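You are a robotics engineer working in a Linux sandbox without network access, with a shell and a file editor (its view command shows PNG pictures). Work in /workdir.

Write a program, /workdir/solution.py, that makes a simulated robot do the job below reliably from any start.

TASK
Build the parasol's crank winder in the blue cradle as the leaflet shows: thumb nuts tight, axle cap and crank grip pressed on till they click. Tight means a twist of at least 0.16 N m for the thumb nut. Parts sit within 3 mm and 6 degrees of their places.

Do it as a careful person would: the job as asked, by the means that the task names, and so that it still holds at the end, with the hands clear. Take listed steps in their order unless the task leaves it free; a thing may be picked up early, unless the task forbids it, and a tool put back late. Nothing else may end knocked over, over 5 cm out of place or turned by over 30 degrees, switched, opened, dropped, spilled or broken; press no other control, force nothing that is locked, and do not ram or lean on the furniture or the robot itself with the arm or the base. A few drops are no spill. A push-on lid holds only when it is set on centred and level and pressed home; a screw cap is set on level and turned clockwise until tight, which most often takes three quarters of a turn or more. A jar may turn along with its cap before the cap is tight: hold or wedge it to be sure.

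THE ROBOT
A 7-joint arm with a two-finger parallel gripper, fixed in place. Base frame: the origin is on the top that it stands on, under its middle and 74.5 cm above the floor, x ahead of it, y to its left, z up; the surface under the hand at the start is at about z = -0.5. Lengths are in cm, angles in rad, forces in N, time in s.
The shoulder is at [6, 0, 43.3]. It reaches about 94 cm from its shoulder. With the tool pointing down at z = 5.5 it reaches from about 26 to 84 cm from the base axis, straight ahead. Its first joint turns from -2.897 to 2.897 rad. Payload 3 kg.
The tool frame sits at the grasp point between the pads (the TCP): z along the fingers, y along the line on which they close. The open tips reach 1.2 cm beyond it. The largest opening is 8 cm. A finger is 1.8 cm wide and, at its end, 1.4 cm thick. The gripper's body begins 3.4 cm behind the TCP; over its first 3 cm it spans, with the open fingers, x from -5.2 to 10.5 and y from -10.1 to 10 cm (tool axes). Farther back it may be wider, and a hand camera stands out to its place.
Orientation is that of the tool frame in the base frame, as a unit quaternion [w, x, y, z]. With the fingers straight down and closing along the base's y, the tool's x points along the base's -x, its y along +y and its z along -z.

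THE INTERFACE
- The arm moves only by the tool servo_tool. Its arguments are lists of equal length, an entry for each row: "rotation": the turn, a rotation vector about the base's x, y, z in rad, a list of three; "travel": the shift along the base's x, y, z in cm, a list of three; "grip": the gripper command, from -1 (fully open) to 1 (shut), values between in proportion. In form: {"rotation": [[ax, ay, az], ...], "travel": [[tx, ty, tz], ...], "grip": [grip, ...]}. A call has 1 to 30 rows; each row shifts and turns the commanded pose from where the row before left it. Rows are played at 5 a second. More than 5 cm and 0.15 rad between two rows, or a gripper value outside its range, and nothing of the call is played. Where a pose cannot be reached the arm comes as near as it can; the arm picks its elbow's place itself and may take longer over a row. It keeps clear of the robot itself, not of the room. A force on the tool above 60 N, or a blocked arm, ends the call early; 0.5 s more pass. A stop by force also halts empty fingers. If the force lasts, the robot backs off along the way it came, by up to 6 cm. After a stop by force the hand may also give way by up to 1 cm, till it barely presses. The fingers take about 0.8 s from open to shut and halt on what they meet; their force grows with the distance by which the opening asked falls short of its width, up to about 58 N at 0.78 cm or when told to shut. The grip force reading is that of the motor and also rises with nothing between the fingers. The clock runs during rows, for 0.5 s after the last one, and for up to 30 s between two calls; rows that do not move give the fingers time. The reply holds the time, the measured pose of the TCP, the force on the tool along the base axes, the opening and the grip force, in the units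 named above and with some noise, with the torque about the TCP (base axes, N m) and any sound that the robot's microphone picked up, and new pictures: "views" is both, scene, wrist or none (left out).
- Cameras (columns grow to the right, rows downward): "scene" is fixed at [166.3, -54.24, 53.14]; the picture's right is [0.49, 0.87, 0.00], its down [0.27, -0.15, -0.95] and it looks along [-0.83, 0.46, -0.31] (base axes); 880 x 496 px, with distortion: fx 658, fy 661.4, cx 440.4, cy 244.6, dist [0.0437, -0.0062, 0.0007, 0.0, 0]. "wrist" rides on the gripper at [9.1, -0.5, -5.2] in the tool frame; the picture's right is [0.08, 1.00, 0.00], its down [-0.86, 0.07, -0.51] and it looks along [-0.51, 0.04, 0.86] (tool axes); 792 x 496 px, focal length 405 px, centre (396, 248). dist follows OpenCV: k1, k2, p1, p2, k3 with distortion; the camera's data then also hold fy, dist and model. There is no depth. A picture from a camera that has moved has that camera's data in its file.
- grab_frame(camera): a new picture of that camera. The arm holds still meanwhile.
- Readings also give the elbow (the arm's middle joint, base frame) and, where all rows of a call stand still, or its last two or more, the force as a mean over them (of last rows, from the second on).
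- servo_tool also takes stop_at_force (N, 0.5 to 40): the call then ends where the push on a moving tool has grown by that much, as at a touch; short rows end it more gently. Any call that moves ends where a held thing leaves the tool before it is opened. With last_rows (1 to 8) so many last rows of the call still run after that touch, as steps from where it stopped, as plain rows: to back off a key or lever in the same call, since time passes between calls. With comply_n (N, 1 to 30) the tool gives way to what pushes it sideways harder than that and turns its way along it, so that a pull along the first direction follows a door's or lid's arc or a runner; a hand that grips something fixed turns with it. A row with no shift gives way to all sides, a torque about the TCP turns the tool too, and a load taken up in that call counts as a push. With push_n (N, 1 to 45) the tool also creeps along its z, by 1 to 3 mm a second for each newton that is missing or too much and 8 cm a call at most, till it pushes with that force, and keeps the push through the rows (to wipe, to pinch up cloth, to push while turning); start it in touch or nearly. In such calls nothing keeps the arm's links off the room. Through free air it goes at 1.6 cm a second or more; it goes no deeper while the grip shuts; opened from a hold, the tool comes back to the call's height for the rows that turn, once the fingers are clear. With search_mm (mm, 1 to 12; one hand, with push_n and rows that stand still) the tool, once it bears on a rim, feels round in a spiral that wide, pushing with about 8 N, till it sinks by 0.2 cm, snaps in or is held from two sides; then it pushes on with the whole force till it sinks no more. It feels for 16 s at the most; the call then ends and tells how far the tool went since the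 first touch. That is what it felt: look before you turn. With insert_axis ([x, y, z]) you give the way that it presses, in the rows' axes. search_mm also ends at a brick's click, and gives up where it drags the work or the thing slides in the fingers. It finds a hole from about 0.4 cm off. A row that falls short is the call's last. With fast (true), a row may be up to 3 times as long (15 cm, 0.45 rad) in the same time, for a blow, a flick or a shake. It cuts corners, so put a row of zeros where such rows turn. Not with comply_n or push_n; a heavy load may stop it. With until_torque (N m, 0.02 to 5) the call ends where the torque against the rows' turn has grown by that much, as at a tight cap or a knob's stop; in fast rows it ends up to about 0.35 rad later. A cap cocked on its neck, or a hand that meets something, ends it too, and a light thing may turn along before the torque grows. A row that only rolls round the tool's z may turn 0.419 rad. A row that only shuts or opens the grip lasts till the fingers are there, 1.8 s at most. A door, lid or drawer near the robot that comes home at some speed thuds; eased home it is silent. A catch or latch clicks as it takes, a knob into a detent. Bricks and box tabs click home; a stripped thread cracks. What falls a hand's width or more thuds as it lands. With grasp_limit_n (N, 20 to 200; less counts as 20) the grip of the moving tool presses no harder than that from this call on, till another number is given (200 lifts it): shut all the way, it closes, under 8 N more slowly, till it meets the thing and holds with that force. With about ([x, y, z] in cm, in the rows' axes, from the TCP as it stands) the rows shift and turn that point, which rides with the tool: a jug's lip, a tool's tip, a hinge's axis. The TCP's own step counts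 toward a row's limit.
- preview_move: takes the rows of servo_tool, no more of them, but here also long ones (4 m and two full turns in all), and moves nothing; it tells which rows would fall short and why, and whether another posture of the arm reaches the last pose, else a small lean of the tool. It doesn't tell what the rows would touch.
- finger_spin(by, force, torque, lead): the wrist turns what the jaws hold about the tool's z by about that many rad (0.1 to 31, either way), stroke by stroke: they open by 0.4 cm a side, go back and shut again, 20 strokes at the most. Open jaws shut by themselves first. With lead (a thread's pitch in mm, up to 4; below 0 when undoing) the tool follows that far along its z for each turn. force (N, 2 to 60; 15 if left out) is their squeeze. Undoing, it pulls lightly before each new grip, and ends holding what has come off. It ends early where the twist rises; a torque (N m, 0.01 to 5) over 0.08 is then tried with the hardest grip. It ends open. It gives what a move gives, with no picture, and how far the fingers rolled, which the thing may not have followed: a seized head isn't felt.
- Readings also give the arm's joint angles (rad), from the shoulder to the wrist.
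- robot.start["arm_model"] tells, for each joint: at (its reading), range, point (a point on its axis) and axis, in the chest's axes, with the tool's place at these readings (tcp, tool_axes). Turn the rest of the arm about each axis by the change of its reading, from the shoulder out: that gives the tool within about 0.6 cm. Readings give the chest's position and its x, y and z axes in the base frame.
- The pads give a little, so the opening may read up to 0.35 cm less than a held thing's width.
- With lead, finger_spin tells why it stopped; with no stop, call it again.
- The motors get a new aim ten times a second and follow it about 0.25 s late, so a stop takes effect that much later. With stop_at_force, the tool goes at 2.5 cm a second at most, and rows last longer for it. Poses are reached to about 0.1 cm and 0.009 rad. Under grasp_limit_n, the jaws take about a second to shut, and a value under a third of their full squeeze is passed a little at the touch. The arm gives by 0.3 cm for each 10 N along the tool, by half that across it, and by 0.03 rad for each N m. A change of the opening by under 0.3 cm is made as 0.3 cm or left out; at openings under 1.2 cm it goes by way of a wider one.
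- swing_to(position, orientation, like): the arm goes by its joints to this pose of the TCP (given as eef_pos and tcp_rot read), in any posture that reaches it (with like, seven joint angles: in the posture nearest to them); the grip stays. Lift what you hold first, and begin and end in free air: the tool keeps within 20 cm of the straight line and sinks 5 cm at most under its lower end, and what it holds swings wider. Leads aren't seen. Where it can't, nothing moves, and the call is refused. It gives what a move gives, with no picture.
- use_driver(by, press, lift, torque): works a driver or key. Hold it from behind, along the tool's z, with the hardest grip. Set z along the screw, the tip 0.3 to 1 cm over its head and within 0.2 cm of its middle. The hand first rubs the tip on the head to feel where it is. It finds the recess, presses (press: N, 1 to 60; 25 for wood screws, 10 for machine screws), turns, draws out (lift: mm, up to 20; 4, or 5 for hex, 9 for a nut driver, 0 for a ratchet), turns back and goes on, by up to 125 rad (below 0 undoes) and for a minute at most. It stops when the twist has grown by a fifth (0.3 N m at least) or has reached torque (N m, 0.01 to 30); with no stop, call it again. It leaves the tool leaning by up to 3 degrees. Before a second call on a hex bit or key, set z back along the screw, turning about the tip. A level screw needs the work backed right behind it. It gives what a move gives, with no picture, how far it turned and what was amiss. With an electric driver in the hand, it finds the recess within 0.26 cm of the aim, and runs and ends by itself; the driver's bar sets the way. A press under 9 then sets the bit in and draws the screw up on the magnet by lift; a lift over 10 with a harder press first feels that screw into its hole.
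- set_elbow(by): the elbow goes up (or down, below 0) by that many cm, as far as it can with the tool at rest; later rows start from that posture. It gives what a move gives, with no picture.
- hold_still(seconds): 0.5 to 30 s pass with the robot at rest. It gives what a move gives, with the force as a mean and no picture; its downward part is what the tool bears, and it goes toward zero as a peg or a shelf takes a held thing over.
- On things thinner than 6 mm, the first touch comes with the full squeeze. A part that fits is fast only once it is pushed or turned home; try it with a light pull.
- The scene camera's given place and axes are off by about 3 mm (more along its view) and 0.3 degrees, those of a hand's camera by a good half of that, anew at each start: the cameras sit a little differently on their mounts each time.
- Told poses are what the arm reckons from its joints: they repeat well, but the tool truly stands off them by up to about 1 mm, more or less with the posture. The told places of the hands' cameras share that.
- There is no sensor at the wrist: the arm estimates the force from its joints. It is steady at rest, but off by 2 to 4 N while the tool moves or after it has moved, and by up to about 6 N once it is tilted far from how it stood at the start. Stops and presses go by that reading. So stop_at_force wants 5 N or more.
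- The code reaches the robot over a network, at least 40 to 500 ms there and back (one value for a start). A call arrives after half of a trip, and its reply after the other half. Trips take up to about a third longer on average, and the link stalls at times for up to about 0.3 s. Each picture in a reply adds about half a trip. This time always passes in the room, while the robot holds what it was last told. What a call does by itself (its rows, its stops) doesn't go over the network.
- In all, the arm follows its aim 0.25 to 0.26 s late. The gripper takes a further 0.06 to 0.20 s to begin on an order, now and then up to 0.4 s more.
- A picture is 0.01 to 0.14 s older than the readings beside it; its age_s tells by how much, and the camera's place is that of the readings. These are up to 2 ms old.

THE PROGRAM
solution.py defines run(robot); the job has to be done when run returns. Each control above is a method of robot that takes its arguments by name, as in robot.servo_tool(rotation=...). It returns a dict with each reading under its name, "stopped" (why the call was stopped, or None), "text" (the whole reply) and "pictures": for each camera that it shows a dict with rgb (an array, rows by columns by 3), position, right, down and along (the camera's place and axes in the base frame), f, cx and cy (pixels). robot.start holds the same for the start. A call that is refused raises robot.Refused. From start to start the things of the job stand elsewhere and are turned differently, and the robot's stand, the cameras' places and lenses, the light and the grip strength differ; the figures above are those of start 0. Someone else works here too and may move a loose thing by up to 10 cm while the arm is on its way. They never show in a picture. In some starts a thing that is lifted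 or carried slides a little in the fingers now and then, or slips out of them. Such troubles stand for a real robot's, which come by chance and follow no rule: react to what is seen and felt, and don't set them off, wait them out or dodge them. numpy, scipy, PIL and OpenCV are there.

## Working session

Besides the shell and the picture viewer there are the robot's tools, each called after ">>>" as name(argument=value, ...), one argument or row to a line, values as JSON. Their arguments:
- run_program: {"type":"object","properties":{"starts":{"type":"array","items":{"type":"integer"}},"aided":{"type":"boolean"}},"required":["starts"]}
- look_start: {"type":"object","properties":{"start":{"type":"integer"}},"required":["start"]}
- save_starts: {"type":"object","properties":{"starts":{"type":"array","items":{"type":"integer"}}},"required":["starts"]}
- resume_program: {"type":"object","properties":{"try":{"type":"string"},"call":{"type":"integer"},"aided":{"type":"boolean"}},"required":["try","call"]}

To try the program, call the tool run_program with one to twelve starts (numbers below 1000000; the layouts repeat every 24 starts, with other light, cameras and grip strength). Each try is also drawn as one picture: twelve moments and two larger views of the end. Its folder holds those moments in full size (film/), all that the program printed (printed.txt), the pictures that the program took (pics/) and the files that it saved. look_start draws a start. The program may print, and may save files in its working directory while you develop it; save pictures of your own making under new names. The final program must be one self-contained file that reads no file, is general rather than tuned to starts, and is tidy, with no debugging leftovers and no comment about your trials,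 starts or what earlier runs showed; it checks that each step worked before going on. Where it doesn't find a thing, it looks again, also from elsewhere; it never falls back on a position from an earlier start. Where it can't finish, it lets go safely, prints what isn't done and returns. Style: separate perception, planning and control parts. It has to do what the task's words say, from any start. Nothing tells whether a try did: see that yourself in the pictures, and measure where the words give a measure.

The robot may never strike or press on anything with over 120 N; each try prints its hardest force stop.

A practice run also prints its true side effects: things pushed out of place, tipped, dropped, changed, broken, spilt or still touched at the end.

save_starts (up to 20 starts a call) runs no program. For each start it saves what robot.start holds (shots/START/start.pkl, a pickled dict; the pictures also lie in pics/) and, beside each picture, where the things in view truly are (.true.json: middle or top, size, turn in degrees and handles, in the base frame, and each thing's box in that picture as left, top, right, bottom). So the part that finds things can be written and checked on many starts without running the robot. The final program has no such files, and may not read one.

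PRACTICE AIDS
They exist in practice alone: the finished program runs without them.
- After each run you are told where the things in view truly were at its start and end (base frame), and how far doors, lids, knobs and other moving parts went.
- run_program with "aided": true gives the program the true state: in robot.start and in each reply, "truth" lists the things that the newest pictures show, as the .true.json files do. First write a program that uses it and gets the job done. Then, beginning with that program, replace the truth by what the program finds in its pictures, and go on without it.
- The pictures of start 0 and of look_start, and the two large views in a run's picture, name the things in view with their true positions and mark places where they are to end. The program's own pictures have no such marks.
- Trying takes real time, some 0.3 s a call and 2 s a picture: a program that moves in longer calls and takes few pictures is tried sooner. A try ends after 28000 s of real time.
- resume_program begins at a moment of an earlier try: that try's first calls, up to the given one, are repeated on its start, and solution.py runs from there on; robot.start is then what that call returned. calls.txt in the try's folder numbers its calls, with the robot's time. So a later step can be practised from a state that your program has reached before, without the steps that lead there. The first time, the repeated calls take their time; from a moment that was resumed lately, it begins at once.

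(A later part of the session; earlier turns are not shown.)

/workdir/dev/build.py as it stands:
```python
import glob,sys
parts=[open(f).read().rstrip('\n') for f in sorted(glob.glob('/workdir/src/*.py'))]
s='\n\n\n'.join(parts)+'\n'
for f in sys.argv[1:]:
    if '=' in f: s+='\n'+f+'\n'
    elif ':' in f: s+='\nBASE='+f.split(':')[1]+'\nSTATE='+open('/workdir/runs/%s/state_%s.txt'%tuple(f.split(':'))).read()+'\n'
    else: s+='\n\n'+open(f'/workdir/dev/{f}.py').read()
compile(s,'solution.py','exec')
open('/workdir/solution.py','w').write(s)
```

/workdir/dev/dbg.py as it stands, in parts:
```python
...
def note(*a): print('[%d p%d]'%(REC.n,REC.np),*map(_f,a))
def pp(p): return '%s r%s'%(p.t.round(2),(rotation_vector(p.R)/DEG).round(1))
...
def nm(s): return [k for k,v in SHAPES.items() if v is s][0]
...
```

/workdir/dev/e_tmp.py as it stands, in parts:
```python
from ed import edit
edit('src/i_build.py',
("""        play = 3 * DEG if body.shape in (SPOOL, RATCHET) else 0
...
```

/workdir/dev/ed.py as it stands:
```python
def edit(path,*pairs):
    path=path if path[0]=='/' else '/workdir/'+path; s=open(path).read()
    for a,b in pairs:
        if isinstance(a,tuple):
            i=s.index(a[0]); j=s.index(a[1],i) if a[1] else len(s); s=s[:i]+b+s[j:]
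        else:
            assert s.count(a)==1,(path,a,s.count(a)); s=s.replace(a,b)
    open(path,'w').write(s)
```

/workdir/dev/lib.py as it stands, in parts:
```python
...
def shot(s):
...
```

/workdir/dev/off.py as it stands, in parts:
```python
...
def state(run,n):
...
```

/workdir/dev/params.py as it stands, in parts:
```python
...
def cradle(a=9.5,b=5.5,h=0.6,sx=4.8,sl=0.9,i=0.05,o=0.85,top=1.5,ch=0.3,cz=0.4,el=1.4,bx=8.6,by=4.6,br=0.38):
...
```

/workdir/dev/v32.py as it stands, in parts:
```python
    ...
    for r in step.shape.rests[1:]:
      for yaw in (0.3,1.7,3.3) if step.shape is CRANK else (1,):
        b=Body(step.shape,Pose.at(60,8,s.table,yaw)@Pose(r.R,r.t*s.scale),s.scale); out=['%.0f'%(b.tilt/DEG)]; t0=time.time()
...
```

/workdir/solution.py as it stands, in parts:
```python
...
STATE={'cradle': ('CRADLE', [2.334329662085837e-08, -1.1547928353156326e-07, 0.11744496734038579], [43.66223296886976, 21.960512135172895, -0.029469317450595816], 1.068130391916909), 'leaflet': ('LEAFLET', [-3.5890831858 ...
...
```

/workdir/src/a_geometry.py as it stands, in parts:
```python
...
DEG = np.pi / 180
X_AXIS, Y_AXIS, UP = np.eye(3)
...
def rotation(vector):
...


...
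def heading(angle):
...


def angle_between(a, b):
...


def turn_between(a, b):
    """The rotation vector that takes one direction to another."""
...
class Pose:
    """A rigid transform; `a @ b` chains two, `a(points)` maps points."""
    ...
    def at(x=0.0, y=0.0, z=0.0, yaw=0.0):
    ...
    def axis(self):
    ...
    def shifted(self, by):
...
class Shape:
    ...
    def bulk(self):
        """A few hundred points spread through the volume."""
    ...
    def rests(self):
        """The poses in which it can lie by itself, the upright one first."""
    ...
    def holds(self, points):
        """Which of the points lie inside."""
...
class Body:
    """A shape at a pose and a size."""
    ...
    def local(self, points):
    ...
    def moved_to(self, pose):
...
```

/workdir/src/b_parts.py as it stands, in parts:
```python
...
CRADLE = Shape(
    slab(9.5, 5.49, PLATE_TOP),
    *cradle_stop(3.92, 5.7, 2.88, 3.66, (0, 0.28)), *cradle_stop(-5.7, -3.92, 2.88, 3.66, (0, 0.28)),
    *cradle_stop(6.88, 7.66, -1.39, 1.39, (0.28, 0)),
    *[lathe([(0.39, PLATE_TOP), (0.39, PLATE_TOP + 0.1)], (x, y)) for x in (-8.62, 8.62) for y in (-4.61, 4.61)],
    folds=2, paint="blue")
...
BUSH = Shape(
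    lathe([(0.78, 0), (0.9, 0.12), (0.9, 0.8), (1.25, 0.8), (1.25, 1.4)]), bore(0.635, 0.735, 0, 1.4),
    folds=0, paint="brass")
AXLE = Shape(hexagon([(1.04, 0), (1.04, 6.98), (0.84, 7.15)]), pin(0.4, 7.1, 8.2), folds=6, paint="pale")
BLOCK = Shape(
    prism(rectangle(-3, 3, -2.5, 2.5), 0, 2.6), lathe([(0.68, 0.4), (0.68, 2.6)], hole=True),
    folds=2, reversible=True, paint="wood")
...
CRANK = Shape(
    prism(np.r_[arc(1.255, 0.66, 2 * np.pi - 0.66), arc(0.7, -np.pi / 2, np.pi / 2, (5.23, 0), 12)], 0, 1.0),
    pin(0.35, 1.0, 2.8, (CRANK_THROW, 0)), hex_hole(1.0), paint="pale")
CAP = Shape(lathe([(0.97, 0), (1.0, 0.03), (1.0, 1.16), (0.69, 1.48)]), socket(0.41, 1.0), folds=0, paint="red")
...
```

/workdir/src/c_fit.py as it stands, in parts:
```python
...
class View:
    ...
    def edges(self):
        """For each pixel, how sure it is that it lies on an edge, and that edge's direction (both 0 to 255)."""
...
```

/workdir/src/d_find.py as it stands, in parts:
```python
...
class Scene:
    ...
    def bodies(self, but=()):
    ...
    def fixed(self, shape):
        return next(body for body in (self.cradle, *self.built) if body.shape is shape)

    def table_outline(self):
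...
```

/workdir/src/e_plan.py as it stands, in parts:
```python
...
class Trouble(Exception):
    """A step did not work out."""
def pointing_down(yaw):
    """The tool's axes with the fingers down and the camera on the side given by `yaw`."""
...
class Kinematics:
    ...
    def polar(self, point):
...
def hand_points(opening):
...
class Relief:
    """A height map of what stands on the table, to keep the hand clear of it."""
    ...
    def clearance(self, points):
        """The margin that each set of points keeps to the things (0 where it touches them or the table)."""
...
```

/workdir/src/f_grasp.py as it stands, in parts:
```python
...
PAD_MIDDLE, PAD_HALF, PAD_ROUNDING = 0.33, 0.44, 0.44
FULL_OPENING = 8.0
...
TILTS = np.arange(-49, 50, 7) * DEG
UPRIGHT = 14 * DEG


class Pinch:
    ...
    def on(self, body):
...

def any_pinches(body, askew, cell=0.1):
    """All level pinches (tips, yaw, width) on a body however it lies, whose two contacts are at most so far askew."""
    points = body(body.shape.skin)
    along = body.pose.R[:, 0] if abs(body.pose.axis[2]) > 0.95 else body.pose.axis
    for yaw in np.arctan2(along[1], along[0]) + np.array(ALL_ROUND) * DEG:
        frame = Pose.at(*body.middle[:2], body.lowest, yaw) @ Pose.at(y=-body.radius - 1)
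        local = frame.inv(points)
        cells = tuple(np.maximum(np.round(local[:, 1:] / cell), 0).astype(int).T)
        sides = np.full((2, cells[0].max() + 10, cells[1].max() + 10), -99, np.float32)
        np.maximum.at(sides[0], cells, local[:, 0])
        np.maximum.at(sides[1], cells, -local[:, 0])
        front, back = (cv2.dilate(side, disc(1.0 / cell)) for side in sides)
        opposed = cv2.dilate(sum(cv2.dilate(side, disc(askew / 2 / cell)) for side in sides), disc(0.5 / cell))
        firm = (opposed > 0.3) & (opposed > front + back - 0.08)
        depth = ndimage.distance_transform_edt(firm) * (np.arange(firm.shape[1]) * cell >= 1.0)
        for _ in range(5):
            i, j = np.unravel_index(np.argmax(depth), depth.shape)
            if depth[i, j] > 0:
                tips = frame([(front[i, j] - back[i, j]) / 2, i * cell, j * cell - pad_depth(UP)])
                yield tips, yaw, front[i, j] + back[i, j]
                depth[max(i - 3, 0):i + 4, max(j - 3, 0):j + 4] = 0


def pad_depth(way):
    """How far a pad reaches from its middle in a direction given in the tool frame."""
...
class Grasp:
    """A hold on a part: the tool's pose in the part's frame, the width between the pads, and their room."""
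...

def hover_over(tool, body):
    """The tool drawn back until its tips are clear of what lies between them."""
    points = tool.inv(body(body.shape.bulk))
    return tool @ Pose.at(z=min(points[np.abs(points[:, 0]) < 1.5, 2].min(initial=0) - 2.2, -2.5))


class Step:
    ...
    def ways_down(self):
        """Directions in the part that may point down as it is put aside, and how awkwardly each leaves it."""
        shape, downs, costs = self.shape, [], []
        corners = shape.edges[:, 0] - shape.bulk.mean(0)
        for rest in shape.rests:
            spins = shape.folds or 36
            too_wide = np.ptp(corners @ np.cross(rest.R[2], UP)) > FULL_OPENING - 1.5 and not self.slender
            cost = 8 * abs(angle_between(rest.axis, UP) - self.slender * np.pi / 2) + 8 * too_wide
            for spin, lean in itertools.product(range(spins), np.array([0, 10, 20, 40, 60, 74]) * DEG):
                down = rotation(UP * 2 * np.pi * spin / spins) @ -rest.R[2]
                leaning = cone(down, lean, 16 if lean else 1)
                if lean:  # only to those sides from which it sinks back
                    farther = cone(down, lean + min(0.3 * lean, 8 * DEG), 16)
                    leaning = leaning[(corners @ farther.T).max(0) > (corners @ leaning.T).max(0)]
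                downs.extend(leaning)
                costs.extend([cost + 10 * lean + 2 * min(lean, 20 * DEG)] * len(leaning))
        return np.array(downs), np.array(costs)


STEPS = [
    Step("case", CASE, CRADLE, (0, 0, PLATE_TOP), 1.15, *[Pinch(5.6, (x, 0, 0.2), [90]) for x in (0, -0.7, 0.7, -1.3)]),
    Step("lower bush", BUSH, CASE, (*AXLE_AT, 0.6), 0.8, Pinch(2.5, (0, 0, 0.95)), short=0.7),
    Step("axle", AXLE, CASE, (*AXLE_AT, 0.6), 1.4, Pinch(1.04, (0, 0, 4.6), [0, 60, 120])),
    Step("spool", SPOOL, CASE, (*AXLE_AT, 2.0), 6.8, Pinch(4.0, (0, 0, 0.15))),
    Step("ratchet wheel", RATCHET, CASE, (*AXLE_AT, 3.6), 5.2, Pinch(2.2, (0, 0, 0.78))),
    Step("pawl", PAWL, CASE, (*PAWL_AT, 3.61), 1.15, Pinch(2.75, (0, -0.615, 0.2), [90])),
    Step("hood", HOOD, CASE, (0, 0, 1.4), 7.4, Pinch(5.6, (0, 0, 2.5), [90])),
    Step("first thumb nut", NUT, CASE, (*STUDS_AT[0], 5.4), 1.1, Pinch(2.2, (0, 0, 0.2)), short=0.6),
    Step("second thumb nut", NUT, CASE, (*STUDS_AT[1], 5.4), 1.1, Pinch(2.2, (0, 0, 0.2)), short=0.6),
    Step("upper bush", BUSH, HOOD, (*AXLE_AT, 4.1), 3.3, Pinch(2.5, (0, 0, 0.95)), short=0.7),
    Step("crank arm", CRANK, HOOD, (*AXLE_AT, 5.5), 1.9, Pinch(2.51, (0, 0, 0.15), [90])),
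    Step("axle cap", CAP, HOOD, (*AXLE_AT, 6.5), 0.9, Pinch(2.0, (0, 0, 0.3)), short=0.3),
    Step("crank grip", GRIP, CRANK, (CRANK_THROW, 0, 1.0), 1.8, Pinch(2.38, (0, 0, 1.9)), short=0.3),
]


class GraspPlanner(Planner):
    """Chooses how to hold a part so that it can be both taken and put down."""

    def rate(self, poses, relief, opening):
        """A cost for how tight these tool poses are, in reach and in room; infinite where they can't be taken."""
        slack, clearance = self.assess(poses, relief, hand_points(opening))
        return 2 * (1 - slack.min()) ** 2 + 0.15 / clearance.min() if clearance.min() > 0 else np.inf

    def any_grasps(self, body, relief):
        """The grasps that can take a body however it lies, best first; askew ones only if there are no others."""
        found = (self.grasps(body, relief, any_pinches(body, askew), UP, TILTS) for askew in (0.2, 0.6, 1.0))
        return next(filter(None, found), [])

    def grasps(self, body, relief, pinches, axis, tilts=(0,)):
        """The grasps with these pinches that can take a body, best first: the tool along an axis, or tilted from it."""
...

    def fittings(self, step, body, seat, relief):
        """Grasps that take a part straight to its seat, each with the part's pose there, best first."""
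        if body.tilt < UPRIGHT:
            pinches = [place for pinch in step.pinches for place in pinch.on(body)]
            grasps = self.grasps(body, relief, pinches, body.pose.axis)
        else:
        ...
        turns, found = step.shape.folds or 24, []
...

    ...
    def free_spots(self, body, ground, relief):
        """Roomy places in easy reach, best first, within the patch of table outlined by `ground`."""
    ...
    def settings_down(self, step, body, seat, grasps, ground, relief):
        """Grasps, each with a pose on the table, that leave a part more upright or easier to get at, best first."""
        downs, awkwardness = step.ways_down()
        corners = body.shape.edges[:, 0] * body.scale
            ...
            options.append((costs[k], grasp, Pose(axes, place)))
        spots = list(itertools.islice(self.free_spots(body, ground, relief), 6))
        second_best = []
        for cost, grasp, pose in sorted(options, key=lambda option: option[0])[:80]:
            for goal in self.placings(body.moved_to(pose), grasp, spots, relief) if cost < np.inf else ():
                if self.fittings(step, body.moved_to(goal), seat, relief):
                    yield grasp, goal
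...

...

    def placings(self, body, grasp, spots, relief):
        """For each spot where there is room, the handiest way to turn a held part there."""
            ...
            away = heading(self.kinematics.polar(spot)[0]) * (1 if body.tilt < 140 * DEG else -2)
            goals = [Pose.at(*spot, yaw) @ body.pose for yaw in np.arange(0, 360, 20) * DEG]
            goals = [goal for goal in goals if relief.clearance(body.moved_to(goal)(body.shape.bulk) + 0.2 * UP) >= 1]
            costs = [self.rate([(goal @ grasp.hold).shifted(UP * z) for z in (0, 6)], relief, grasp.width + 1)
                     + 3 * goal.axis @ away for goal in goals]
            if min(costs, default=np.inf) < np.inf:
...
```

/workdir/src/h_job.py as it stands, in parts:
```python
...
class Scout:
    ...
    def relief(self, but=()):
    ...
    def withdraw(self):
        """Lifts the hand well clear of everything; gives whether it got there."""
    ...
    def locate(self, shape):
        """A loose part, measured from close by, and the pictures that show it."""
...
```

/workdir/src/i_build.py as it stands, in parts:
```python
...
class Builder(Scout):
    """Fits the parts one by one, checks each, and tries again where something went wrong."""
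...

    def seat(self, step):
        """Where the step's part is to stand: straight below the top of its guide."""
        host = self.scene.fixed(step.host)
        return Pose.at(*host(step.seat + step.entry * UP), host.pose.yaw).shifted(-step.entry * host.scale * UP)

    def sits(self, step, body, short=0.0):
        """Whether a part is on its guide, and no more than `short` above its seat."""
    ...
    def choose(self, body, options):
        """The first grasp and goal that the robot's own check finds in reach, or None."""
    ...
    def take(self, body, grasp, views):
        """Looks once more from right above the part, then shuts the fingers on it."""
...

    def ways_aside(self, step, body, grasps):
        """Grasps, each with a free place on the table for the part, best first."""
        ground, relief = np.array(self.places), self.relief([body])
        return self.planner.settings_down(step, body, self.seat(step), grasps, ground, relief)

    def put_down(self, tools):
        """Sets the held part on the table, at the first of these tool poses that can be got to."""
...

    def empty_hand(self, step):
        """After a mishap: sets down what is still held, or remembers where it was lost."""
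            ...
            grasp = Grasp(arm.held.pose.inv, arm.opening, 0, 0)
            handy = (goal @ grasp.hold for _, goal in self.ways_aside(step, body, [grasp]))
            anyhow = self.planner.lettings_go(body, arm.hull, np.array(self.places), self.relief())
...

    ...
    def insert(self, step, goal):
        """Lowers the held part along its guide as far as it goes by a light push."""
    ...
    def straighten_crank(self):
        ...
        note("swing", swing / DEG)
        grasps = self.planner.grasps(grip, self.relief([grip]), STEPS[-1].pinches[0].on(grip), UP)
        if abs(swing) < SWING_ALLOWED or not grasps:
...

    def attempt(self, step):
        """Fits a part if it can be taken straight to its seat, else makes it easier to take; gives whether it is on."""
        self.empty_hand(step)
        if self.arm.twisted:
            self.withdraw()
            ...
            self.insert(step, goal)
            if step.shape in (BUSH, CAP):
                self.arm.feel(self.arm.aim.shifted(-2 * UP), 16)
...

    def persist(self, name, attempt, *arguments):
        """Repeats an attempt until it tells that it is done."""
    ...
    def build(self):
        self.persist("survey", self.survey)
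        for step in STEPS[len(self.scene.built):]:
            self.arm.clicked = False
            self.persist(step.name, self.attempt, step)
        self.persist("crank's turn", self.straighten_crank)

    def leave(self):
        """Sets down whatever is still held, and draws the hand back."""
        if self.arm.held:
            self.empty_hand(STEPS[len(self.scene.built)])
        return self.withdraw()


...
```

```bash
cd /workdir/dev && python3 - <<'E'
from ed import edit
edit('src/f_grasp.py',
('''def hover_over(tool, body):''','''def holds(body, table, pinches, axis=UP, tilts=(0,)):
    """The grasps with these pinches that the part and the table leave room for: along an axis, or tilted from it."""
    lean, itself, weight = rotation(turn_between(UP, axis)), Relief(table, [body]), body(body.shape.bulk.mean(0))
    for (tips, yaw, width), flip, tilt in itertools.product(pinches, (0, np.pi), tilts):
        axes = lean @ rotation(heading(yaw) * tilt) @ pointing_down(yaw + flip + np.pi / 2)
        pads = Pose(axes, tips + UP * pad_depth(axes[2]))
        tool = pads @ Pose.at(z=-PAD_MIDDLE)
        if width <= FULL_OPENING - 0.6 and itself.clearance(tool(hand_points(width + 1.4))):
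            yield Grasp(body.pose.inv @ tool, width, 0, 2 * tilt ** 2 + 0.4 * np.linalg.norm(pads.t - weight))


def hover_over(tool, body):'''),
(("    def any_grasps(","    def fittings("),'''    def grasps(self, body, relief, candidates):
        """Those of these grasps that can take a body where it lies, best first."""
        found = []
        for grasp in candidates:
            tool = body.pose @ grasp.hold
            for room in (0.7, 0.35):
                cost = self.rate([tool, hover_over(tool, body), tool.shifted(3 * UP)], relief, grasp.width + 2 * room)
                if cost < np.inf:
                    found.append(Grasp(grasp.hold, grasp.width, room, grasp.cost + cost + 0.2 / room))
                    break
        return sorted(found, key=lambda grasp: grasp.cost)

    def any_grasps(self, body, relief):
        """The grasps that can take a body however it lies, best first; askew ones only if there are no others."""
        candidates = (holds(body, relief.table, any_pinches(body, askew), tilts=TILTS) for askew in (0.2, 0.6))
        return next(filter(None, (self.grasps(body, relief, some) for some in candidates)), [])

'''),
("self.grasps(body, relief, pinches, body.pose.axis)","self.grasps(body, relief, holds(body, relief.table, pinches, body.pose.axis))"),
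("def any_pinches(body, askew, cell=0.1):","def any_pinches(body, askew=0.2, cell=0.1):"),
('''        return np.array(downs), np.array(costs)
''','''        return np.array(downs), np.array(costs)

    def rightings(self, body, grasps):
        """For each grasp, best first: a cost, the grasp, and the best pose over the origin to leave the part in."""
        downs, awkwardness = self.ways_down()
        corners = body.shape.edges[:, 0] * body.scale
        depths, options = (corners[ConvexHull(corners).vertices] @ downs.T).max(0), []
        for grasp in grasps:
            hand = grasp.hold(hand_points(grasp.width + 1))
            fall = np.maximum((hand[ConvexHull(hand).vertices] @ downs.T).max(0) + 0.08 - depths, 0)
            _, sideways, ahead = (downs @ grasp.hold.R).T
            costs = grasp.cost + awkwardness + 6 * fall + 6 * np.abs(sideways) + 1 - ahead
            costs[(ahead < np.cos(56 * DEG)) | (fall > 0.7)] = np.inf
            k = np.argmin(costs)
            axes = rotation(turn_between(downs[k], -UP))
            place = [*(-body.scale * axes @ body.shape.middle)[:2], depths[k] + fall[k]]
            options.append((costs[k], grasp, Pose(axes, place)))
        return sorted((option for option in options if option[0] < np.inf), key=lambda option: option[0])

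    def handy_side(self, body):
        """The direction in a part on the table (z = 0) that should point to the robot, for the part to be righted."""
        if body.tilt > HEAD_DOWN:
            for _, grasp, _ in self.rightings(body, holds(body, 0, any_pinches(body), tilts=TILTS[2:-2])):
                return -grasp.hold.axis
        return UP
'''),
("UPRIGHT = 14 * DEG\n","UPRIGHT, HEAD_DOWN = 14 * DEG, 140 * DEG\n"),
(("        downs, awkwardness = step.ways_down()","                if self.fittings(step, body.moved_to(goal)"),'''        spots = list(itertools.islice(self.free_spots(body, ground, relief), 6))
        second_best = []
        for _, grasp, pose in step.rightings(body, grasps)[:80]:
            for goal in self.placings(body.moved_to(pose), grasp, spots, relief, step.handy_side(body.moved_to(pose))):
'''),
(("    def placings(self","            goals = [Pose.at(*spot"),'''    def placings(self, body, grasp, spots, relief, side):
        """For each spot where there is room, the handiest way to turn a held part there: with a side to the robot."""
        for spot in spots:
            away = heading(self.kinematics.polar(spot)[0])
'''),
("3 * goal.axis @ away","3 * away @ goal.R @ side"))
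edit('src/i_build.py',
("self.planner.grasps(grip, self.relief([grip]), STEPS[-1].pinches[0].on(grip), UP)","self.planner.grasps(grip, self.relief([grip]), holds(grip, scene.table, STEPS[-1].pinches[0].on(grip)))"))
E
sed -i 's/for yaw in (0.3,1.7,3.3)/for yaw in (0.1,1.7,3.3)/' v32.py; (python3 v32.py 10 > /tmp/p1 & python3 v32.py 4 5 11 > /tmp/p2 &  python3 v32.py 1 12 7 6 0 > /tmp/p3 ; wait; cat /tmp/p1 /tmp/p2 /tmp/p3)
```

```text
crank arm 403
   90 (20)1 OK 2s
   90 (20)1 OK 2s
   90 (40)0 OK 3s
   90 (20)1 OK 3s
   90 (20)1 OK 2s
   90 (20)1 OK 2s
   149 (60)0 OK 2s
   149 (60)0 OK 2s
   149 (149)149 (60)0 OK 6s
   149 (74)1 OK 2s
   149 (149)149 (149)149 (149)149 (149)149y80@[65. 10.  1.] (149)149y80@[65. 10.  1.] 14s
   149 (74)0 OK 3s
   163 (163)163 (163)163 (163)163 (163)163y40@[65. 10.  1.] (163)163y40@[65. 10.  1.] 18s
   163 (163)163 (163)163 (163)163 (163)163y40@[65. 10.  1.] (163)163y40@[65. 10.  1.] 16s
   163 (74)1 OK 3s
ratchet wheel 1183
   90 (20)0 OK 3s
   90 (20)0 OK 4s
   180 (99)180 (98)179 (99)180 (98)179y5@[63. 10.  1.] (99)180y109@[63. 10.  1.] 37s
pawl 341
   90 (40)0 OK 4s
   90 (20)0 OK 3s
   90 (40)0 OK 2s
   90 (20)1 OK 6s
   90 (90)90 (90)90 (90)90 (90)90y-20@[63. 10.  1.] (90)90y-20@[63. 10.  1.] 6s
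   180 (100)90 (20)0 OK 9s
axle cap 7810
   90 (20)0 OK 6s
   134 (90)90 (20)0 OK 13s
   180 (109)90 (20)0 OK 17s
lower bush 9501
   45 (0)0 OK 13s
   63 (0)0 OK 14s
   90 (20)0 OK 10s
   180 (99)90 (20)0 OK 22s
crank grip 5409
   83 OK 2s
   135 (83)83 OK 12s
   180 (93)83 OK 18s
first thumb nut 3572
   90 (20)0 OK 3s
hood 308
   90 (40)0 OK 1s
   90 (40)0 OK 2s
   90 (40)0 OK 2s
   90 (40)0 OK 2s
   180 (90)90 (90)90 (40)0 OK 4s
case 439
   90 (40)1 OK 2s
   90 (20)1 OK 2s
   90 (20)1 OK 2s
   90 (20)0 OK 1s
   115 (40)0 OK 1s
   117 (20)0 OK 1s
   180 (90)90 (20)0 OK 2s
```

```bash
cd /workdir/dev && cat > v42.py <<'E'
from off import *
run='044_start133'; s,m,_=state(run,498); d,_=shot(133); P=GraspPlanner(d)
s.loose=[b for b in s.loose if b.shape is not CRANK]
for k,ri in ((10,5),(10,4),(5,5)):
  step=STEPS[k]; s.built=s.built[:k]; rel=Relief(s.table,s.bodies()); r=step.shape.rests[ri]
  b=Body(step.shape,Pose(r.R,r.t*s.scale),s.scale); print(step.name,r.R[2],step.handy_side(b))
  for c,g,p in step.rightings(b,holds(b,0,any_pinches(b),tilts=TILTS))[:6]: print('   %.1f'%c,g.hold.t.round(1),(b.pose@g.hold).axis.round(2),round(g.width,2),round(b.moved_to(p).tilt/DEG))
  for yaw in range(0,360,40):
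    b=Body(step.shape,Pose.at(65,10,s.table,yaw*DEG)@Pose(r.R,r.t*s.scale),s.scale)
    c,g,p=step.rightings(b,P.any_grasps(b,rel))[0]; print(yaw,round(b.pose.yaw/DEG),'%.1f'%c,end=' | ')
  print()
E
python3 v42.py
```

```text
crank arm [ 0.273 -0.124 -0.954] [0. 0. 1.]
0 0 23.9 | 40 40 23.9 | 80 80 23.9 | 120 120 23.9 | 160 160 17.6 | 200 -160 17.8 | 240 -120 18.7 | 280 -80 17.8 | 320 -40 17.6 | 
crank arm [ 0.197 -0.476 -0.857] [0. 0. 1.]
0 0 17.3 | 40 40 16.1 | 80 80 18.9 | 120 120 20.0 | 160 160 20.0 | 200 -160 19.7 | 240 -120 16.1 | 280 -80 17.3 | 320 -40 18.7 | 
pawl [0.772 0.636 0.   ] [0. 0. 1.]
0 0 13.0 | 40 40 13.0 | 80 80 13.0 | 120 120 11.4 | 160 160 13.0 | 200 -160 13.0 | 240 -120 13.0 | 280 -80 13.0 | 320 -40 13.0 | 
```

```bash
cd /workdir/dev && python3 - <<'E'
from ed import edit
edit('src/f_grasp.py',
(("    def handy_side(","\n\nSTEPS = ["),'''    def handy_side(self, body):
        """The direction in a fallen part that should point to the robot, for the hand to be able to right it."""
        grasps = [] if self.slender else holds(body, body.lowest, any_pinches(body), tilts=TILTS[2:-2])
        return next((-grasp.hold.axis for _, grasp, _ in self.rightings(body, grasps)), UP)
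'''),
("UPRIGHT, HEAD_DOWN = 14 * DEG, 140 * DEG\n","UPRIGHT = 14 * DEG\n"),
('''            for goal in self.placings(body.moved_to(pose), grasp, spots, relief, step.handy_side(body.moved_to(pose))):
''','''            stays_fallen = body.tilt > UPRIGHT and angle_between(pose.R[2], body.pose.R[2]) < UPRIGHT
            side = step.handy_side(body) if stays_fallen else UP
            for goal in self.placings(body.moved_to(pose), grasp, spots, relief, side):
'''))
E
(python3 v32.py 10 > /tmp/p1 & python3 v32.py 4 5 11 > /tmp/p2 &  python3 v32.py 1 12 7 6 0 > /tmp/p3 ; wait; cat /tmp/p1 /tmp/p2 /tmp/p3 | grep -v "^   [0-9]* ([0-9]*)[01] OK")
```

```text
crank arm 403
   149 (149)149 (74)0 OK 6s
   149 (149)149 (74)0 OK 7s
   163 (163)163 (163)163 (163)163 (163)163y60@[65. 10.  1.] (163)163y60@[65. 10.  1.] 23s
   163 (163)163 (163)163 (163)163 (163)163y60@[65. 10.  1.] (163)163y60@[65. 10.  1.] 22s
ratchet wheel 1183
   180 (99)180 (98)179 (99)180 (98)179y5@[63. 10.  1.] (99)180y109@[63. 10.  1.] 33s
pawl 341
   90 (90)90 (90)90 (90)90 (90)90y60@[63. 10.  1.] (90)90y60@[63. 10.  1.] 10s
   180 (100)90 (20)0 OK 8s
axle cap 7810
   134 (90)90 (20)0 OK 10s
   180 (109)90 (20)0 OK 14s
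lower bush 9501
   180 (99)90 (20)0 OK 24s
crank grip 5409
   83 OK 2s
   135 (83)83 OK 10s
   180 (93)83 OK 23s
first thumb nut 3572
hood 308
   180 (90)90 (90)90 (40)0 OK 5s
case 439
   180 (90)90 (20)0 OK 2s
```

```bash
cd /workdir/dev && python3 - <<'E'
from ed import edit
edit('src/f_grasp.py',
(("\n    def handy_side(","\n\nSTEPS = ["),''),
('''            side = step.handy_side(body) if stays_fallen else UP
            for goal in self.placings(body.moved_to(pose), grasp, spots, relief, side):
''','''            for goal in self.placings(body.moved_to(pose), grasp, spots, relief, other_side if stays_fallen else UP):
'''),
('''        second_best = []
''','''        other_side, second_best = heading(self.kinematics.polar(body.middle)[0] + 50 * DEG) @ body.pose.R, []
'''))
E
sed -n '/^class Step/,/^STEPS/p' ../src/f_grasp.py | tail -8
(python3 v32.py 10 > /tmp/p1 & python3 v32.py 4 5 11 > /tmp/p2 &  python3 v32.py 12 6 > /tmp/p3 ; wait; cat /tmp/p1 /tmp/p2 /tmp/p3 | grep -v "^   [0-9]* ([0-9]*)[01] OK")
```

```text
            k = np.argmin(costs)
            axes = rotation(turn_between(downs[k], -UP))
            place = [*(-body.scale * axes @ body.shape.middle)[:2], depths[k] + fall[k]]
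            options.append((costs[k], grasp, Pose(axes, place)))
        return sorted((option for option in options if option[0] < np.inf), key=lambda option: option[0])


STEPS = [
crank arm 403
   149 (149)149 (60)0 OK 4s
   149 (149)149 (74)1 OK 5s
   163 (163)163 (74)1 OK 5s
   163 (163)163 (74)1 OK 5s
ratchet wheel 1183
   180 (99)180 (98)179 (99)180 (98)179y5@[63. 10.  1.] (99)180y109@[63. 10.  1.] 36s
pawl 341
   90 (90)90 (90)90 (90)90 (90)90y-160@[63. 10.  1.] (90)90y-40@[63. 10.  1.] 4s
   180 (100)90 (20)0 OK 5s
axle cap 7810
   134 (90)90 (20)0 OK 7s
   180 (109)90 (20)0 OK 8s
crank grip 5409
   83 OK 2s
   135 (83)83 OK 13s
   180 (93)83 OK 27s
hood 308
   180 (90)90 (90)90 (90)90 (40)0y120@[69. 14.  3.] OK 5s
```

```bash
cd /workdir/dev && cat dbg.py && python3 - <<'E'
from ed import edit
edit('src/d_find.py',
('''        return next(body for body in (self.cradle, *self.built) if body.shape is shape)
''','''        return next((body for body in (self.cradle, *self.built) if body.shape is shape), None)

    def against_cradle(self, body):
        across = np.abs(self.cradle.local(body(body.shape.bulk)))[:, :2]
        return body.shape not in (BLOCK, AXLE) and (across < CRADLE.high[:2] + 0.8).all(1).any()
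'''))
edit('src/i_build.py',
('''    def seat(self, step):
        """Where the step's part is to stand: straight below the top of its guide."""
        host = self.scene.fixed(step.host)
''','''    def step_for(self, shape):
        return next(step for step in STEPS[len(self.scene.built):] if step.shape is shape)

    def seat(self, step):
        """Where the step's part is to stand: straight below the top of its guide."""
        host = self.scene.fixed(step.host) or Body(step.host, self.seat(self.step_for(step.host)), self.scene.scale)
'''),
('''    def ways_aside(self, step, body, grasps):''','''    def ways_aside(self, body, grasps):'''),
('''        ground, relief = np.array(self.places), self.relief([body])
''','''        step, ground, relief = self.step_for(body.shape), np.array(self.places), self.relief([body])
'''),
('''    def empty_hand(self, step):''','''    def put_aside(self, body, views):
        """Moves or turns a part so that it is easier to take."""
        plan = self.choose(body, self.ways_aside(body, self.planner.any_grasps(body, self.relief([body]))))
        if not plan:
            self.scene.loose.sort(key=lambda other: other is not body)  # so that its twin is tried next
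            raise Trouble("the fingers can't get at it")
        grasp, goal = plan
        note("aside", pp(grasp.hold), "tilt", angle_between((body.pose @ grasp.hold).axis, -UP) / DEG, pp(goal))
        self.take(body, grasp, views)
        self.put_down([goal @ grasp.hold])

    def clear_cradle(self):
        """Gives whether no part lies against the cradle, where the winder would bar the way to it; else moves one."""
        self.empty_hand()
        if not any(map(self.scene.against_cradle, self.scene.loose)):
            return True
        self.scene.loose.sort(key=self.scene.against_cradle)
        self.put_aside(*self.locate(self.scene.loose[-1].shape))
        return False

    def empty_hand(self):'''),
("self.ways_aside(step, body, [grasp])","self.ways_aside(body, [grasp])"),
(("        self.empty_hand(step)\n","            if step.shape in (BUSH, CAP):"),'''        self.empty_hand()
        if self.arm.twisted:
            self.withdraw()
        body, views = self.locate(step.shape)
        if not self.sits(step, body, step.short):
            plan = self.choose(body, self.planner.fittings(step, body, self.seat(step), self.relief([body])))
            if not plan:
                self.put_aside(body, views)
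                return False
            grasp, goal = plan
            note("direct", pp(grasp.hold), "tilt", angle_between((body.pose @ grasp.hold).axis, -UP) / DEG, pp(goal))
            self.take(body, grasp, views)
            self.insert(step, goal)
'''),
('''        self.persist("survey", self.survey)
''','''        self.persist("survey", self.survey)
        with contextlib.suppress(Trouble):
            self.persist("clearing of the cradle", self.clear_cradle)
'''),
('''        if self.arm.held:
            self.empty_hand(STEPS[len(self.scene.built)])
''','''        self.empty_hand()
'''))
E
cat > v43.py <<'E'
from off import *
import glob,os
seen=set()
for d in sorted(glob.glob('/workdir/runs/0[34]*'))[::-1]:
    ns=[int(f.split('_')[-1][:-4]) for f in glob.glob(d+'/state_*')]
    st=int(d.split('start')[1])
    if not ns or min(ns)>130 or st in seen: continue
    seen.add(st); s,m,_=state(os.path.basename(d),min(ns))
    g=sorted((round(float((np.abs(s.cradle.local(b(b.shape.bulk)))[:,:2]-CRADLE.high[:2]).max(1).min()),1),nm(b)) for b in s.loose)
    print(st,g[0],end='; ')
E
python3 v43.py
```

```text
def _f(x): return '%.2f'%x if isinstance(x,(float,np.floating)) else ' '.join(map(_f,x)) if isinstance(x,tuple) else str(x)
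def note(*a): print('[%d p%d]'%(REC.n,REC.np),*map(_f,a))
def pp(p): return '%s r%s'%(p.t.round(2),(rotation_vector(p.R)/DEG).round(1))
SHAPES=dict(CASE=CASE,HOOD=HOOD,BLOCK=BLOCK,BUSH=BUSH,CAP=CAP,PAWL=PAWL,SPOOL=SPOOL,GRIP=GRIP,NUT=NUT,RATCHET=RATCHET,CRANK=CRANK,AXLE=AXLE,CRADLE=CRADLE,LEAFLET=LEAFLET)
def nm(s): return [k for k,v in SHAPES.items() if v is s][0]
def dump(job):
    e=lambda b:(nm(b.shape),rotation_vector(b.pose.R).tolist(),b.pose.t.tolist(),float(b.scale)); s=job.scene; a=job.arm
    st=dict(cradle=e(s.cradle),leaflet=e(s.leaflet),loose=[e(b) for b in s.loose],built=[e(b) for b in s.built],held=a.held and e(a.held),width=float(a.width),mount=(rotation_vector(a.mount.error.R).tolist(),a.mount.error.t.tolist()),aim=(rotation_vector(a.aim.R).tolist(),a.aim.t.tolist()),places=np.array(job.places).tolist(),last=None if job.last_seen is None else job.last_seen.tolist())
    n=len(REC.calls)-1+globals().get('BASE',0); open('state_%d.txt'%n,'w').write(repr(st)); return 'STATE %d'%n
if 'STATE' in globals():
    def _restore(job,st=STATE):
        d=lambda e:Body(SHAPES[e[0]],Pose(rotation(e[1]),e[2]),e[3]); s=job.scene; a=job.arm
        s.cradle,s.leaflet,s.loose,s.built=d(st['cradle']),d(st['leaflet']),[d(e) for e in st['loose']],[d(e) for e in st['built']]
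        a.held=st['held'] and d(st['held']); a.width=st['width']; a.mount.error=Pose(rotation(st['mount'][0]),st['mount'][1]); a.aim=Pose(rotation(st['aim'][0]),st['aim'][1])
        job.places=list(np.array(st['places'])); job.last_seen=st['last'] and np.array(st['last']); return True
    Builder.survey=_restore
281 (1.0, 'SPOOL'); 279 (0.8, 'BUSH'); 277 (0.9, 'BUSH'); 272 (1.8, 'NUT'); 270 (1.6, 'SPOOL'); 267 (2.6, 'GRIP'); 250 (1.2, 'BUSH'); 249 (3.2, 'CRANK'); 248 (1.8, 'NUT'); 247 (2.7, 'CAP'); 246 (1.7, 'SPOOL'); 241 (0.2, 'HOOD'); 44 (0.9, 'NUT'); 23 (0.4, 'HOOD'); 22 (0.3, 'HOOD'); 18 (1.4, 'GRIP'); 16 (1.1, 'SPOOL'); 133 (0.9, 'BUSH'); 5 (1.2, 'BLOCK'); 21 (0.7, 'RATCHET'); 19 (0.4, 'CASE'); 17 (1.0, 'SPOOL'); 15 (0.9, 'BUSH'); 0 (1.6, 'GRIP'); 12 (0.6, 'SPOOL'); 8 (1.8, 'NUT'); 7 (2.8, 'CAP'); 14 (0.0, 'BUSH'); 10 (1.2, 'BUSH'); 9 (3.2, 'CRANK'); 6 (1.6, 'SPOOL'); 2 (2.1, 'GRIP'); 4 (0.8, 'CRANK'); 35 (0.4, 'PAWL'); 27 (2.6, 'GRIP'); 1 (0.2, 'HOOD'); 3 (2.6, 'GRIP'); 13 (0.9, 'BUSH'); 11 (0.4, 'PAWL'); 
```

```bash
cd /workdir/dev && python3 - <<'E'
from ed import edit
edit('src/d_find.py',
('''    def against_cradle(self, body):
        across = np.abs(self.cradle.local(body(body.shape.bulk)))[:, :2]
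        return body.shape not in (BLOCK, AXLE) and (across < CRADLE.high[:2] + 0.8).all(1).any()
''','''    def against_cradle(self, body):
        """Whether a body has fallen over, on or right beside the cradle."""
        across = np.abs(self.cradle.local(body(body.shape.bulk)))[:, :2]
        return body.tilt > 12 * DEG and (across < CRADLE.high[:2] + 0.8).all(1).any()
'''))
edit('dev/dbg.py',("    Builder.survey=_restore","    Builder.survey=_restore\n    if STATE['built']: Builder.clear_cradle=lambda job:True"))
E
cd .. && python3 dev/build.py dbg rec
```

```text
(no output)
```

>>> run_program(
  starts=[277,279,181,302,299,314],
  aided=true,
)

```text
start 277: the program ran to its end; ended at 1182 s after 739 calls; force stops 0; side effects: none; picture: runs/049_start277/film.png
truly, at the start (base frame, cm): green winder case middle [77.2, 22.0, 3.3], turned 103.0 degrees; brass bush middle [42.4, 36.8, 0.6], turned 34.0 degrees; hex axle middle [58.3, 31.6, 4.7], turned -154.0 degrees; cord spool middle [11.3, 37.6, 0.7], turned -26.0 degrees; ratchet wheel middle [35.6, 8.2, 0.5], turned -167.0 degrees; red pawl middle [44.0, 3.2, 0.4], turned 4.0 degrees; green hood middle [22.6, 28.7, 2.5], turned 104.0 degrees; brass bush middle [54.6, 15.2, 0.6], turned -48.0 degrees; crank arm middle [47.8, 14.1, 0.8], turned 57.0 degrees; thumb nut middle [30.3, 17.1, 0.5], turned 179.0 degrees; thumb nut middle [45.2, 32.3, 0.5], turned 8.0 degrees; red axle cap middle [19.4, 10.8, 0.6], turned 46.0 degrees; crank grip middle [71.4, 42.2, 1.0], turned 138.0 degrees; wooden axle block middle [58.3, 31.6, 1.2], turned 47.0 degrees; leaflet middle [37.6, 51.4, 13.7], turned 7.0 degrees
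truly, at the end (base frame, cm): green winder case middle [43.6, 22.1, 4.2], turned 7.0 degrees; brass bush middle [42.9, 21.9, 7.4], turned 52.0 degrees; green hood middle [43.5, 22.0, 4.8], turned 6.0 degrees; crank arm middle [45.6, 22.2, 9.5], turned 6.0 degrees; thumb nut middle [37.7, 21.4, 7.2], turned -24.0 degrees; thumb nut middle [49.6, 22.8, 7.2], turned 160.0 degrees; red axle cap middle [42.9, 21.9, 10.1], turned 1.0 degrees; crank grip middle [48.6, 22.5, 10.9], turned -43.0 degrees; wooden axle block middle [58.3, 31.6, 1.2], turned 47.0 degrees; leaflet middle [37.6, 51.4, 13.7], turned 7.0 degrees
[437 p128] ===== withdrawal STATE 737
real 1244 cpu 169 pics 128 mem 689

start 279: the program ran to its end; ended at 1191 s after 791 calls; force stops 0; side effects: none; picture: runs/049_start279/film.png
truly, at the start (base frame, cm): green winder case middle [2.3, 34.3, 2.8], turned -152.0 degrees; brass bush middle [47.1, 8.5, 0.3], turned 3.0 degrees; hex axle middle [53.8, 20.7, 4.1], turned -72.0 degrees; cord spool middle [40.6, 0.4, 0.4], turned -151.0 degrees; ratchet wheel middle [58.4, 14.2, 0.2], turned -13.0 degrees; red pawl middle [28.8, -1.1, 0.1], turned 158.0 degrees; green hood middle [59.8, 35.1, 2.0], turned 10.0 degrees; brass bush middle [27.7, 9.9, 0.3], turned 26.0 degrees; crank arm middle [65.7, 9.7, 1.0], turned -15.0 degrees; thumb nut middle [72.1, 45.2, 0.2], turned -92.0 degrees; thumb nut middle [54.6, 9.8, 0.2], turned 105.0 degrees; red axle cap middle [23.1, 29.6, 0.3], turned 127.0 degrees; crank grip middle [43.3, 32.3, 0.7], turned 108.0 degrees; wooden axle block middle [53.8, 20.7, 0.9], turned 5.0 degrees; leaflet middle [36.6, 47.0, 12.6], turned 12.0 degrees
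truly, at the end (base frame, cm): green winder case middle [38.0, 18.2, 3.6], turned 8.0 degrees; green hood middle [37.8, 18.2, 4.3], turned 8.0 degrees; brass bush middle [37.3, 18.1, 6.6], turned 76.0 degrees; crank arm middle [39.7, 18.4, 8.6], turned 8.0 degrees; thumb nut middle [43.5, 19.0, 6.4], turned -147.0 degrees; thumb nut middle [32.4, 17.5, 6.4], turned 155.0 degrees; red axle cap middle [37.3, 18.1, 9.1], turned 174.0 degrees; crank grip middle [42.5, 18.8, 9.9], turned -31.0 degrees; wooden axle block middle [53.8, 20.7, 0.9], turned 5.0 degrees; leaflet middle [36.6, 47.0, 12.6], turned 12.0 degrees
[472 p116] ===== withdrawal STATE 789
real 1152 cpu 133 pics 116 mem 534

start 181: the program ran to its end; ended at 1544 s after 798 calls; force stops 0; side effects: none; picture: runs/049_start181/film.png
truly, at the start (base frame, cm): green winder case middle [77.2, 22.0, 3.3], turned 103.0 degrees; brass bush middle [42.4, 36.8, 0.6], turned 34.0 degrees; hex axle middle [58.3, 31.5, 4.7], turned -154.0 degrees; ratchet wheel middle [35.6, 8.2, 0.5], turned -167.0 degrees; red pawl middle [44.0, 3.2, 0.4], turned 4.0 degrees; green hood middle [22.6, 28.7, 2.5], turned 104.0 degrees; brass bush middle [54.6, 15.2, 0.6], turned -48.0 degrees; crank arm middle [47.7, 14.1, 0.8], turned 55.0 degrees; thumb nut middle [30.3, 17.1, 0.5], turned 179.0 degrees; thumb nut middle [45.2, 32.3, 0.5], turned 8.0 degrees; red axle cap middle [19.5, 10.8, 0.6], turned 46.0 degrees; crank grip middle [71.4, 42.1, 1.0], turned 138.0 degrees
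truly, at the end (base frame, cm): green winder case middle [43.7, 22.1, 4.2], turned 7.0 degrees; brass bush middle [43.1, 22.0, 7.4], turned 48.0 degrees; green hood middle [43.7, 22.0, 4.8], turned 7.0 degrees; crank arm middle [45.8, 22.3, 9.5], turned 8.0 degrees; thumb nut middle [37.7, 21.4, 7.2], turned -44.0 degrees; thumb nut middle [49.7, 22.8, 7.2], turned 157.0 degrees; red axle cap middle [43.1, 22.0, 10.1], turned 61.0 degrees; crank grip middle [48.8, 22.7, 10.9], turned 3.0 degrees; wooden axle block middle [58.3, 31.5, 1.2], turned 47.0 degrees; leaflet middle [37.6, 51.4, 13.7], turned 7.0 degrees
[479 p133] ===== withdrawal STATE 796
real 1470 cpu 177 pics 133 mem 681

start 302: the program ran to its end; ended at 1201 s after 682 calls; force stops 0; side effects: none; picture: runs/049_start302/film.png
truly, at the start (base frame, cm): green winder case middle [32.2, -28.7, 3.3], turned -175.0 degrees; brass bush middle [25.3, -21.2, 0.6], turned 32.0 degrees; hex axle middle [45.0, -51.4, 4.6], turned -53.0 degrees; cord spool middle [14.0, -22.2, 0.7], turned -18.0 degrees; ratchet wheel middle [17.0, -29.0, 0.6], turned -128.0 degrees; red pawl middle [35.5, -59.2, 0.4], turned -49.0 degrees; green hood middle [40.9, -70.3, 2.4], turned -38.0 degrees; brass bush middle [24.2, -36.6, 0.6], turned -46.0 degrees; crank arm middle [33.8, -78.1, 1.3], turned -107.0 degrees; thumb nut middle [20.9, -48.6, 0.6], turned -177.0 degrees; thumb nut middle [42.8, -42.7, 0.6], turned 153.0 degrees; red axle cap middle [6.6, -30.2, 0.7], turned 160.0 degrees; crank grip middle [16.9, -35.9, 1.0], turned -58.0 degrees
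truly, at the end (base frame, cm): green winder case middle [29.4, -47.0, 4.1], turned -79.0 degrees; green hood middle [29.4, -47.0, 4.8], turned -78.0 degrees; brass bush middle [29.3, -46.5, 7.3], turned -110.0 degrees; crank arm middle [29.9, -49.0, 9.4], turned -78.0 degrees; thumb nut middle [30.6, -52.9, 7.1], turned 48.0 degrees; thumb nut middle [28.3, -41.2, 7.1], turned 28.0 degrees; red axle cap middle [29.3, -46.4, 9.9], turned 89.0 degrees; crank grip middle [30.5, -51.9, 10.7], turned -87.0 degrees; wooden axle block middle [45.0, -51.4, 1.2], turned -91.0 degrees
[418 p110] ===== withdrawal STATE 680
real 1274 cpu 127 pics 110 mem 529

start 299: the program ran to its end; ended at 1089 s after 717 calls; force stops 0; side effects: none; picture: runs/049_start299/film.png
truly, at the start (base frame, cm): green winder case middle [41.1, -8.3, 2.6], turned 158.0 degrees; brass bush middle [38.2, -39.0, 0.3], turned 71.0 degrees; hex axle middle [60.5, -38.3, 3.8], turned 42.0 degrees; cord spool middle [29.7, 4.8, 0.4], turned -48.0 degrees; ratchet wheel middle [32.3, -32.3, 0.2], turned -50.0 degrees; red pawl middle [55.2, -28.3, 0.1], turned 19.0 degrees; green hood middle [53.6, -57.4, 1.9], turned 75.0 degrees; brass bush middle [26.0, -13.9, 0.3], turned 43.0 degrees; crank arm middle [43.1, -44.0, 0.9], turned 55.0 degrees; thumb nut middle [67.8, -36.5, 0.2], turned -22.0 degrees; thumb nut middle [37.7, -19.4, 0.2], turned -145.0 degrees; red axle cap middle [64.7, -23.6, 0.3], turned 57.0 degrees; crank grip middle [40.2, -32.8, 0.6], turned -138.0 degrees
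truly, at the end (base frame, cm): green winder case middle [48.3, -30.1, 3.4], turned -48.0 degrees; brass bush middle [48.0, -29.6, 6.1], turned 14.0 degrees; green hood middle [48.3, -30.0, 4.0], turned -48.0 degrees; crank arm middle [49.6, -31.4, 8.0], turned -48.0 degrees; thumb nut middle [44.8, -26.3, 6.0], turned 159.0 degrees; thumb nut middle [51.8, -34.0, 6.0], turned 20.0 degrees; red axle cap middle [48.0, -29.6, 8.5], turned 15.0 degrees; crank grip middle [51.3, -33.3, 9.2], turned -101.0 degrees; wooden axle block middle [60.5, -38.3, 0.8], turned -45.0 degrees; leaflet middle [72.7, -10.8, 13.4], turned -47.0 degrees
[440 p115] ===== withdrawal STATE 715
real 1140 cpu 118 pics 115 mem 514

start 314: the program ran to its end; ended at 1459 s after 888 calls; force stops 0; side effects: none; picture: runs/049_start314/film.png
truly, at the start (base frame, cm): green winder case middle [4.3, -31.2, 2.6], turned 19.0 degrees; brass bush middle [33.1, -42.8, 0.0], turned 83.0 degrees; hex axle middle [14.4, -64.9, 3.8], turned -177.0 degrees; cord spool middle [37.6, -29.1, 0.1], turned 128.0 degrees; ratchet wheel middle [29.6, -50.3, 0.0], turned 85.0 degrees; red pawl middle [6.1, -48.4, -0.2], turned -68.0 degrees; green hood middle [18.5, -80.4, 1.8], turned -111.0 degrees; brass bush middle [29.0, -61.2, 0.0], turned -109.0 degrees; crank arm middle [-2.9, -62.3, 0.7], turned -94.0 degrees; thumb nut middle [30.3, -55.2, 0.0], turned 102.0 degrees; thumb nut middle [18.5, -24.3, 0.0], turned -132.0 degrees; red axle cap middle [6.2, -38.0, 0.1], turned 145.0 degrees; crank grip middle [27.6, -45.9, 0.4], turned -130.0 degrees; wooden axle block middle [14.4, -64.9, 0.6], turned -113.0 degrees
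truly, at the end (base frame, cm): green winder case middle [18.1, -47.1, 3.4], turned -99.0 degrees; brass bush middle [18.2, -46.4, 6.4], turned -18.0 degrees; green hood middle [18.1, -47.0, 4.0], turned -99.0 degrees; crank arm middle [17.9, -48.9, 8.4], turned -97.0 degrees; thumb nut middle [17.3, -52.7, 6.2], turned -140.0 degrees; thumb nut middle [19.0, -41.5, 6.2], turned -12.0 degrees; red axle cap middle [18.2, -46.4, 8.9], turned 53.0 degrees; crank grip middle [17.6, -51.7, 9.7], turned -165.0 degrees; wooden axle block middle [14.4, -64.9, 0.6], turned -113.0 degrees; leaflet middle [48.2, -56.9, 13.2], turned -97.0 degrees
[488 p130] ===== withdrawal STATE 886
real 1291 cpu 140 pics 130 mem 525
```

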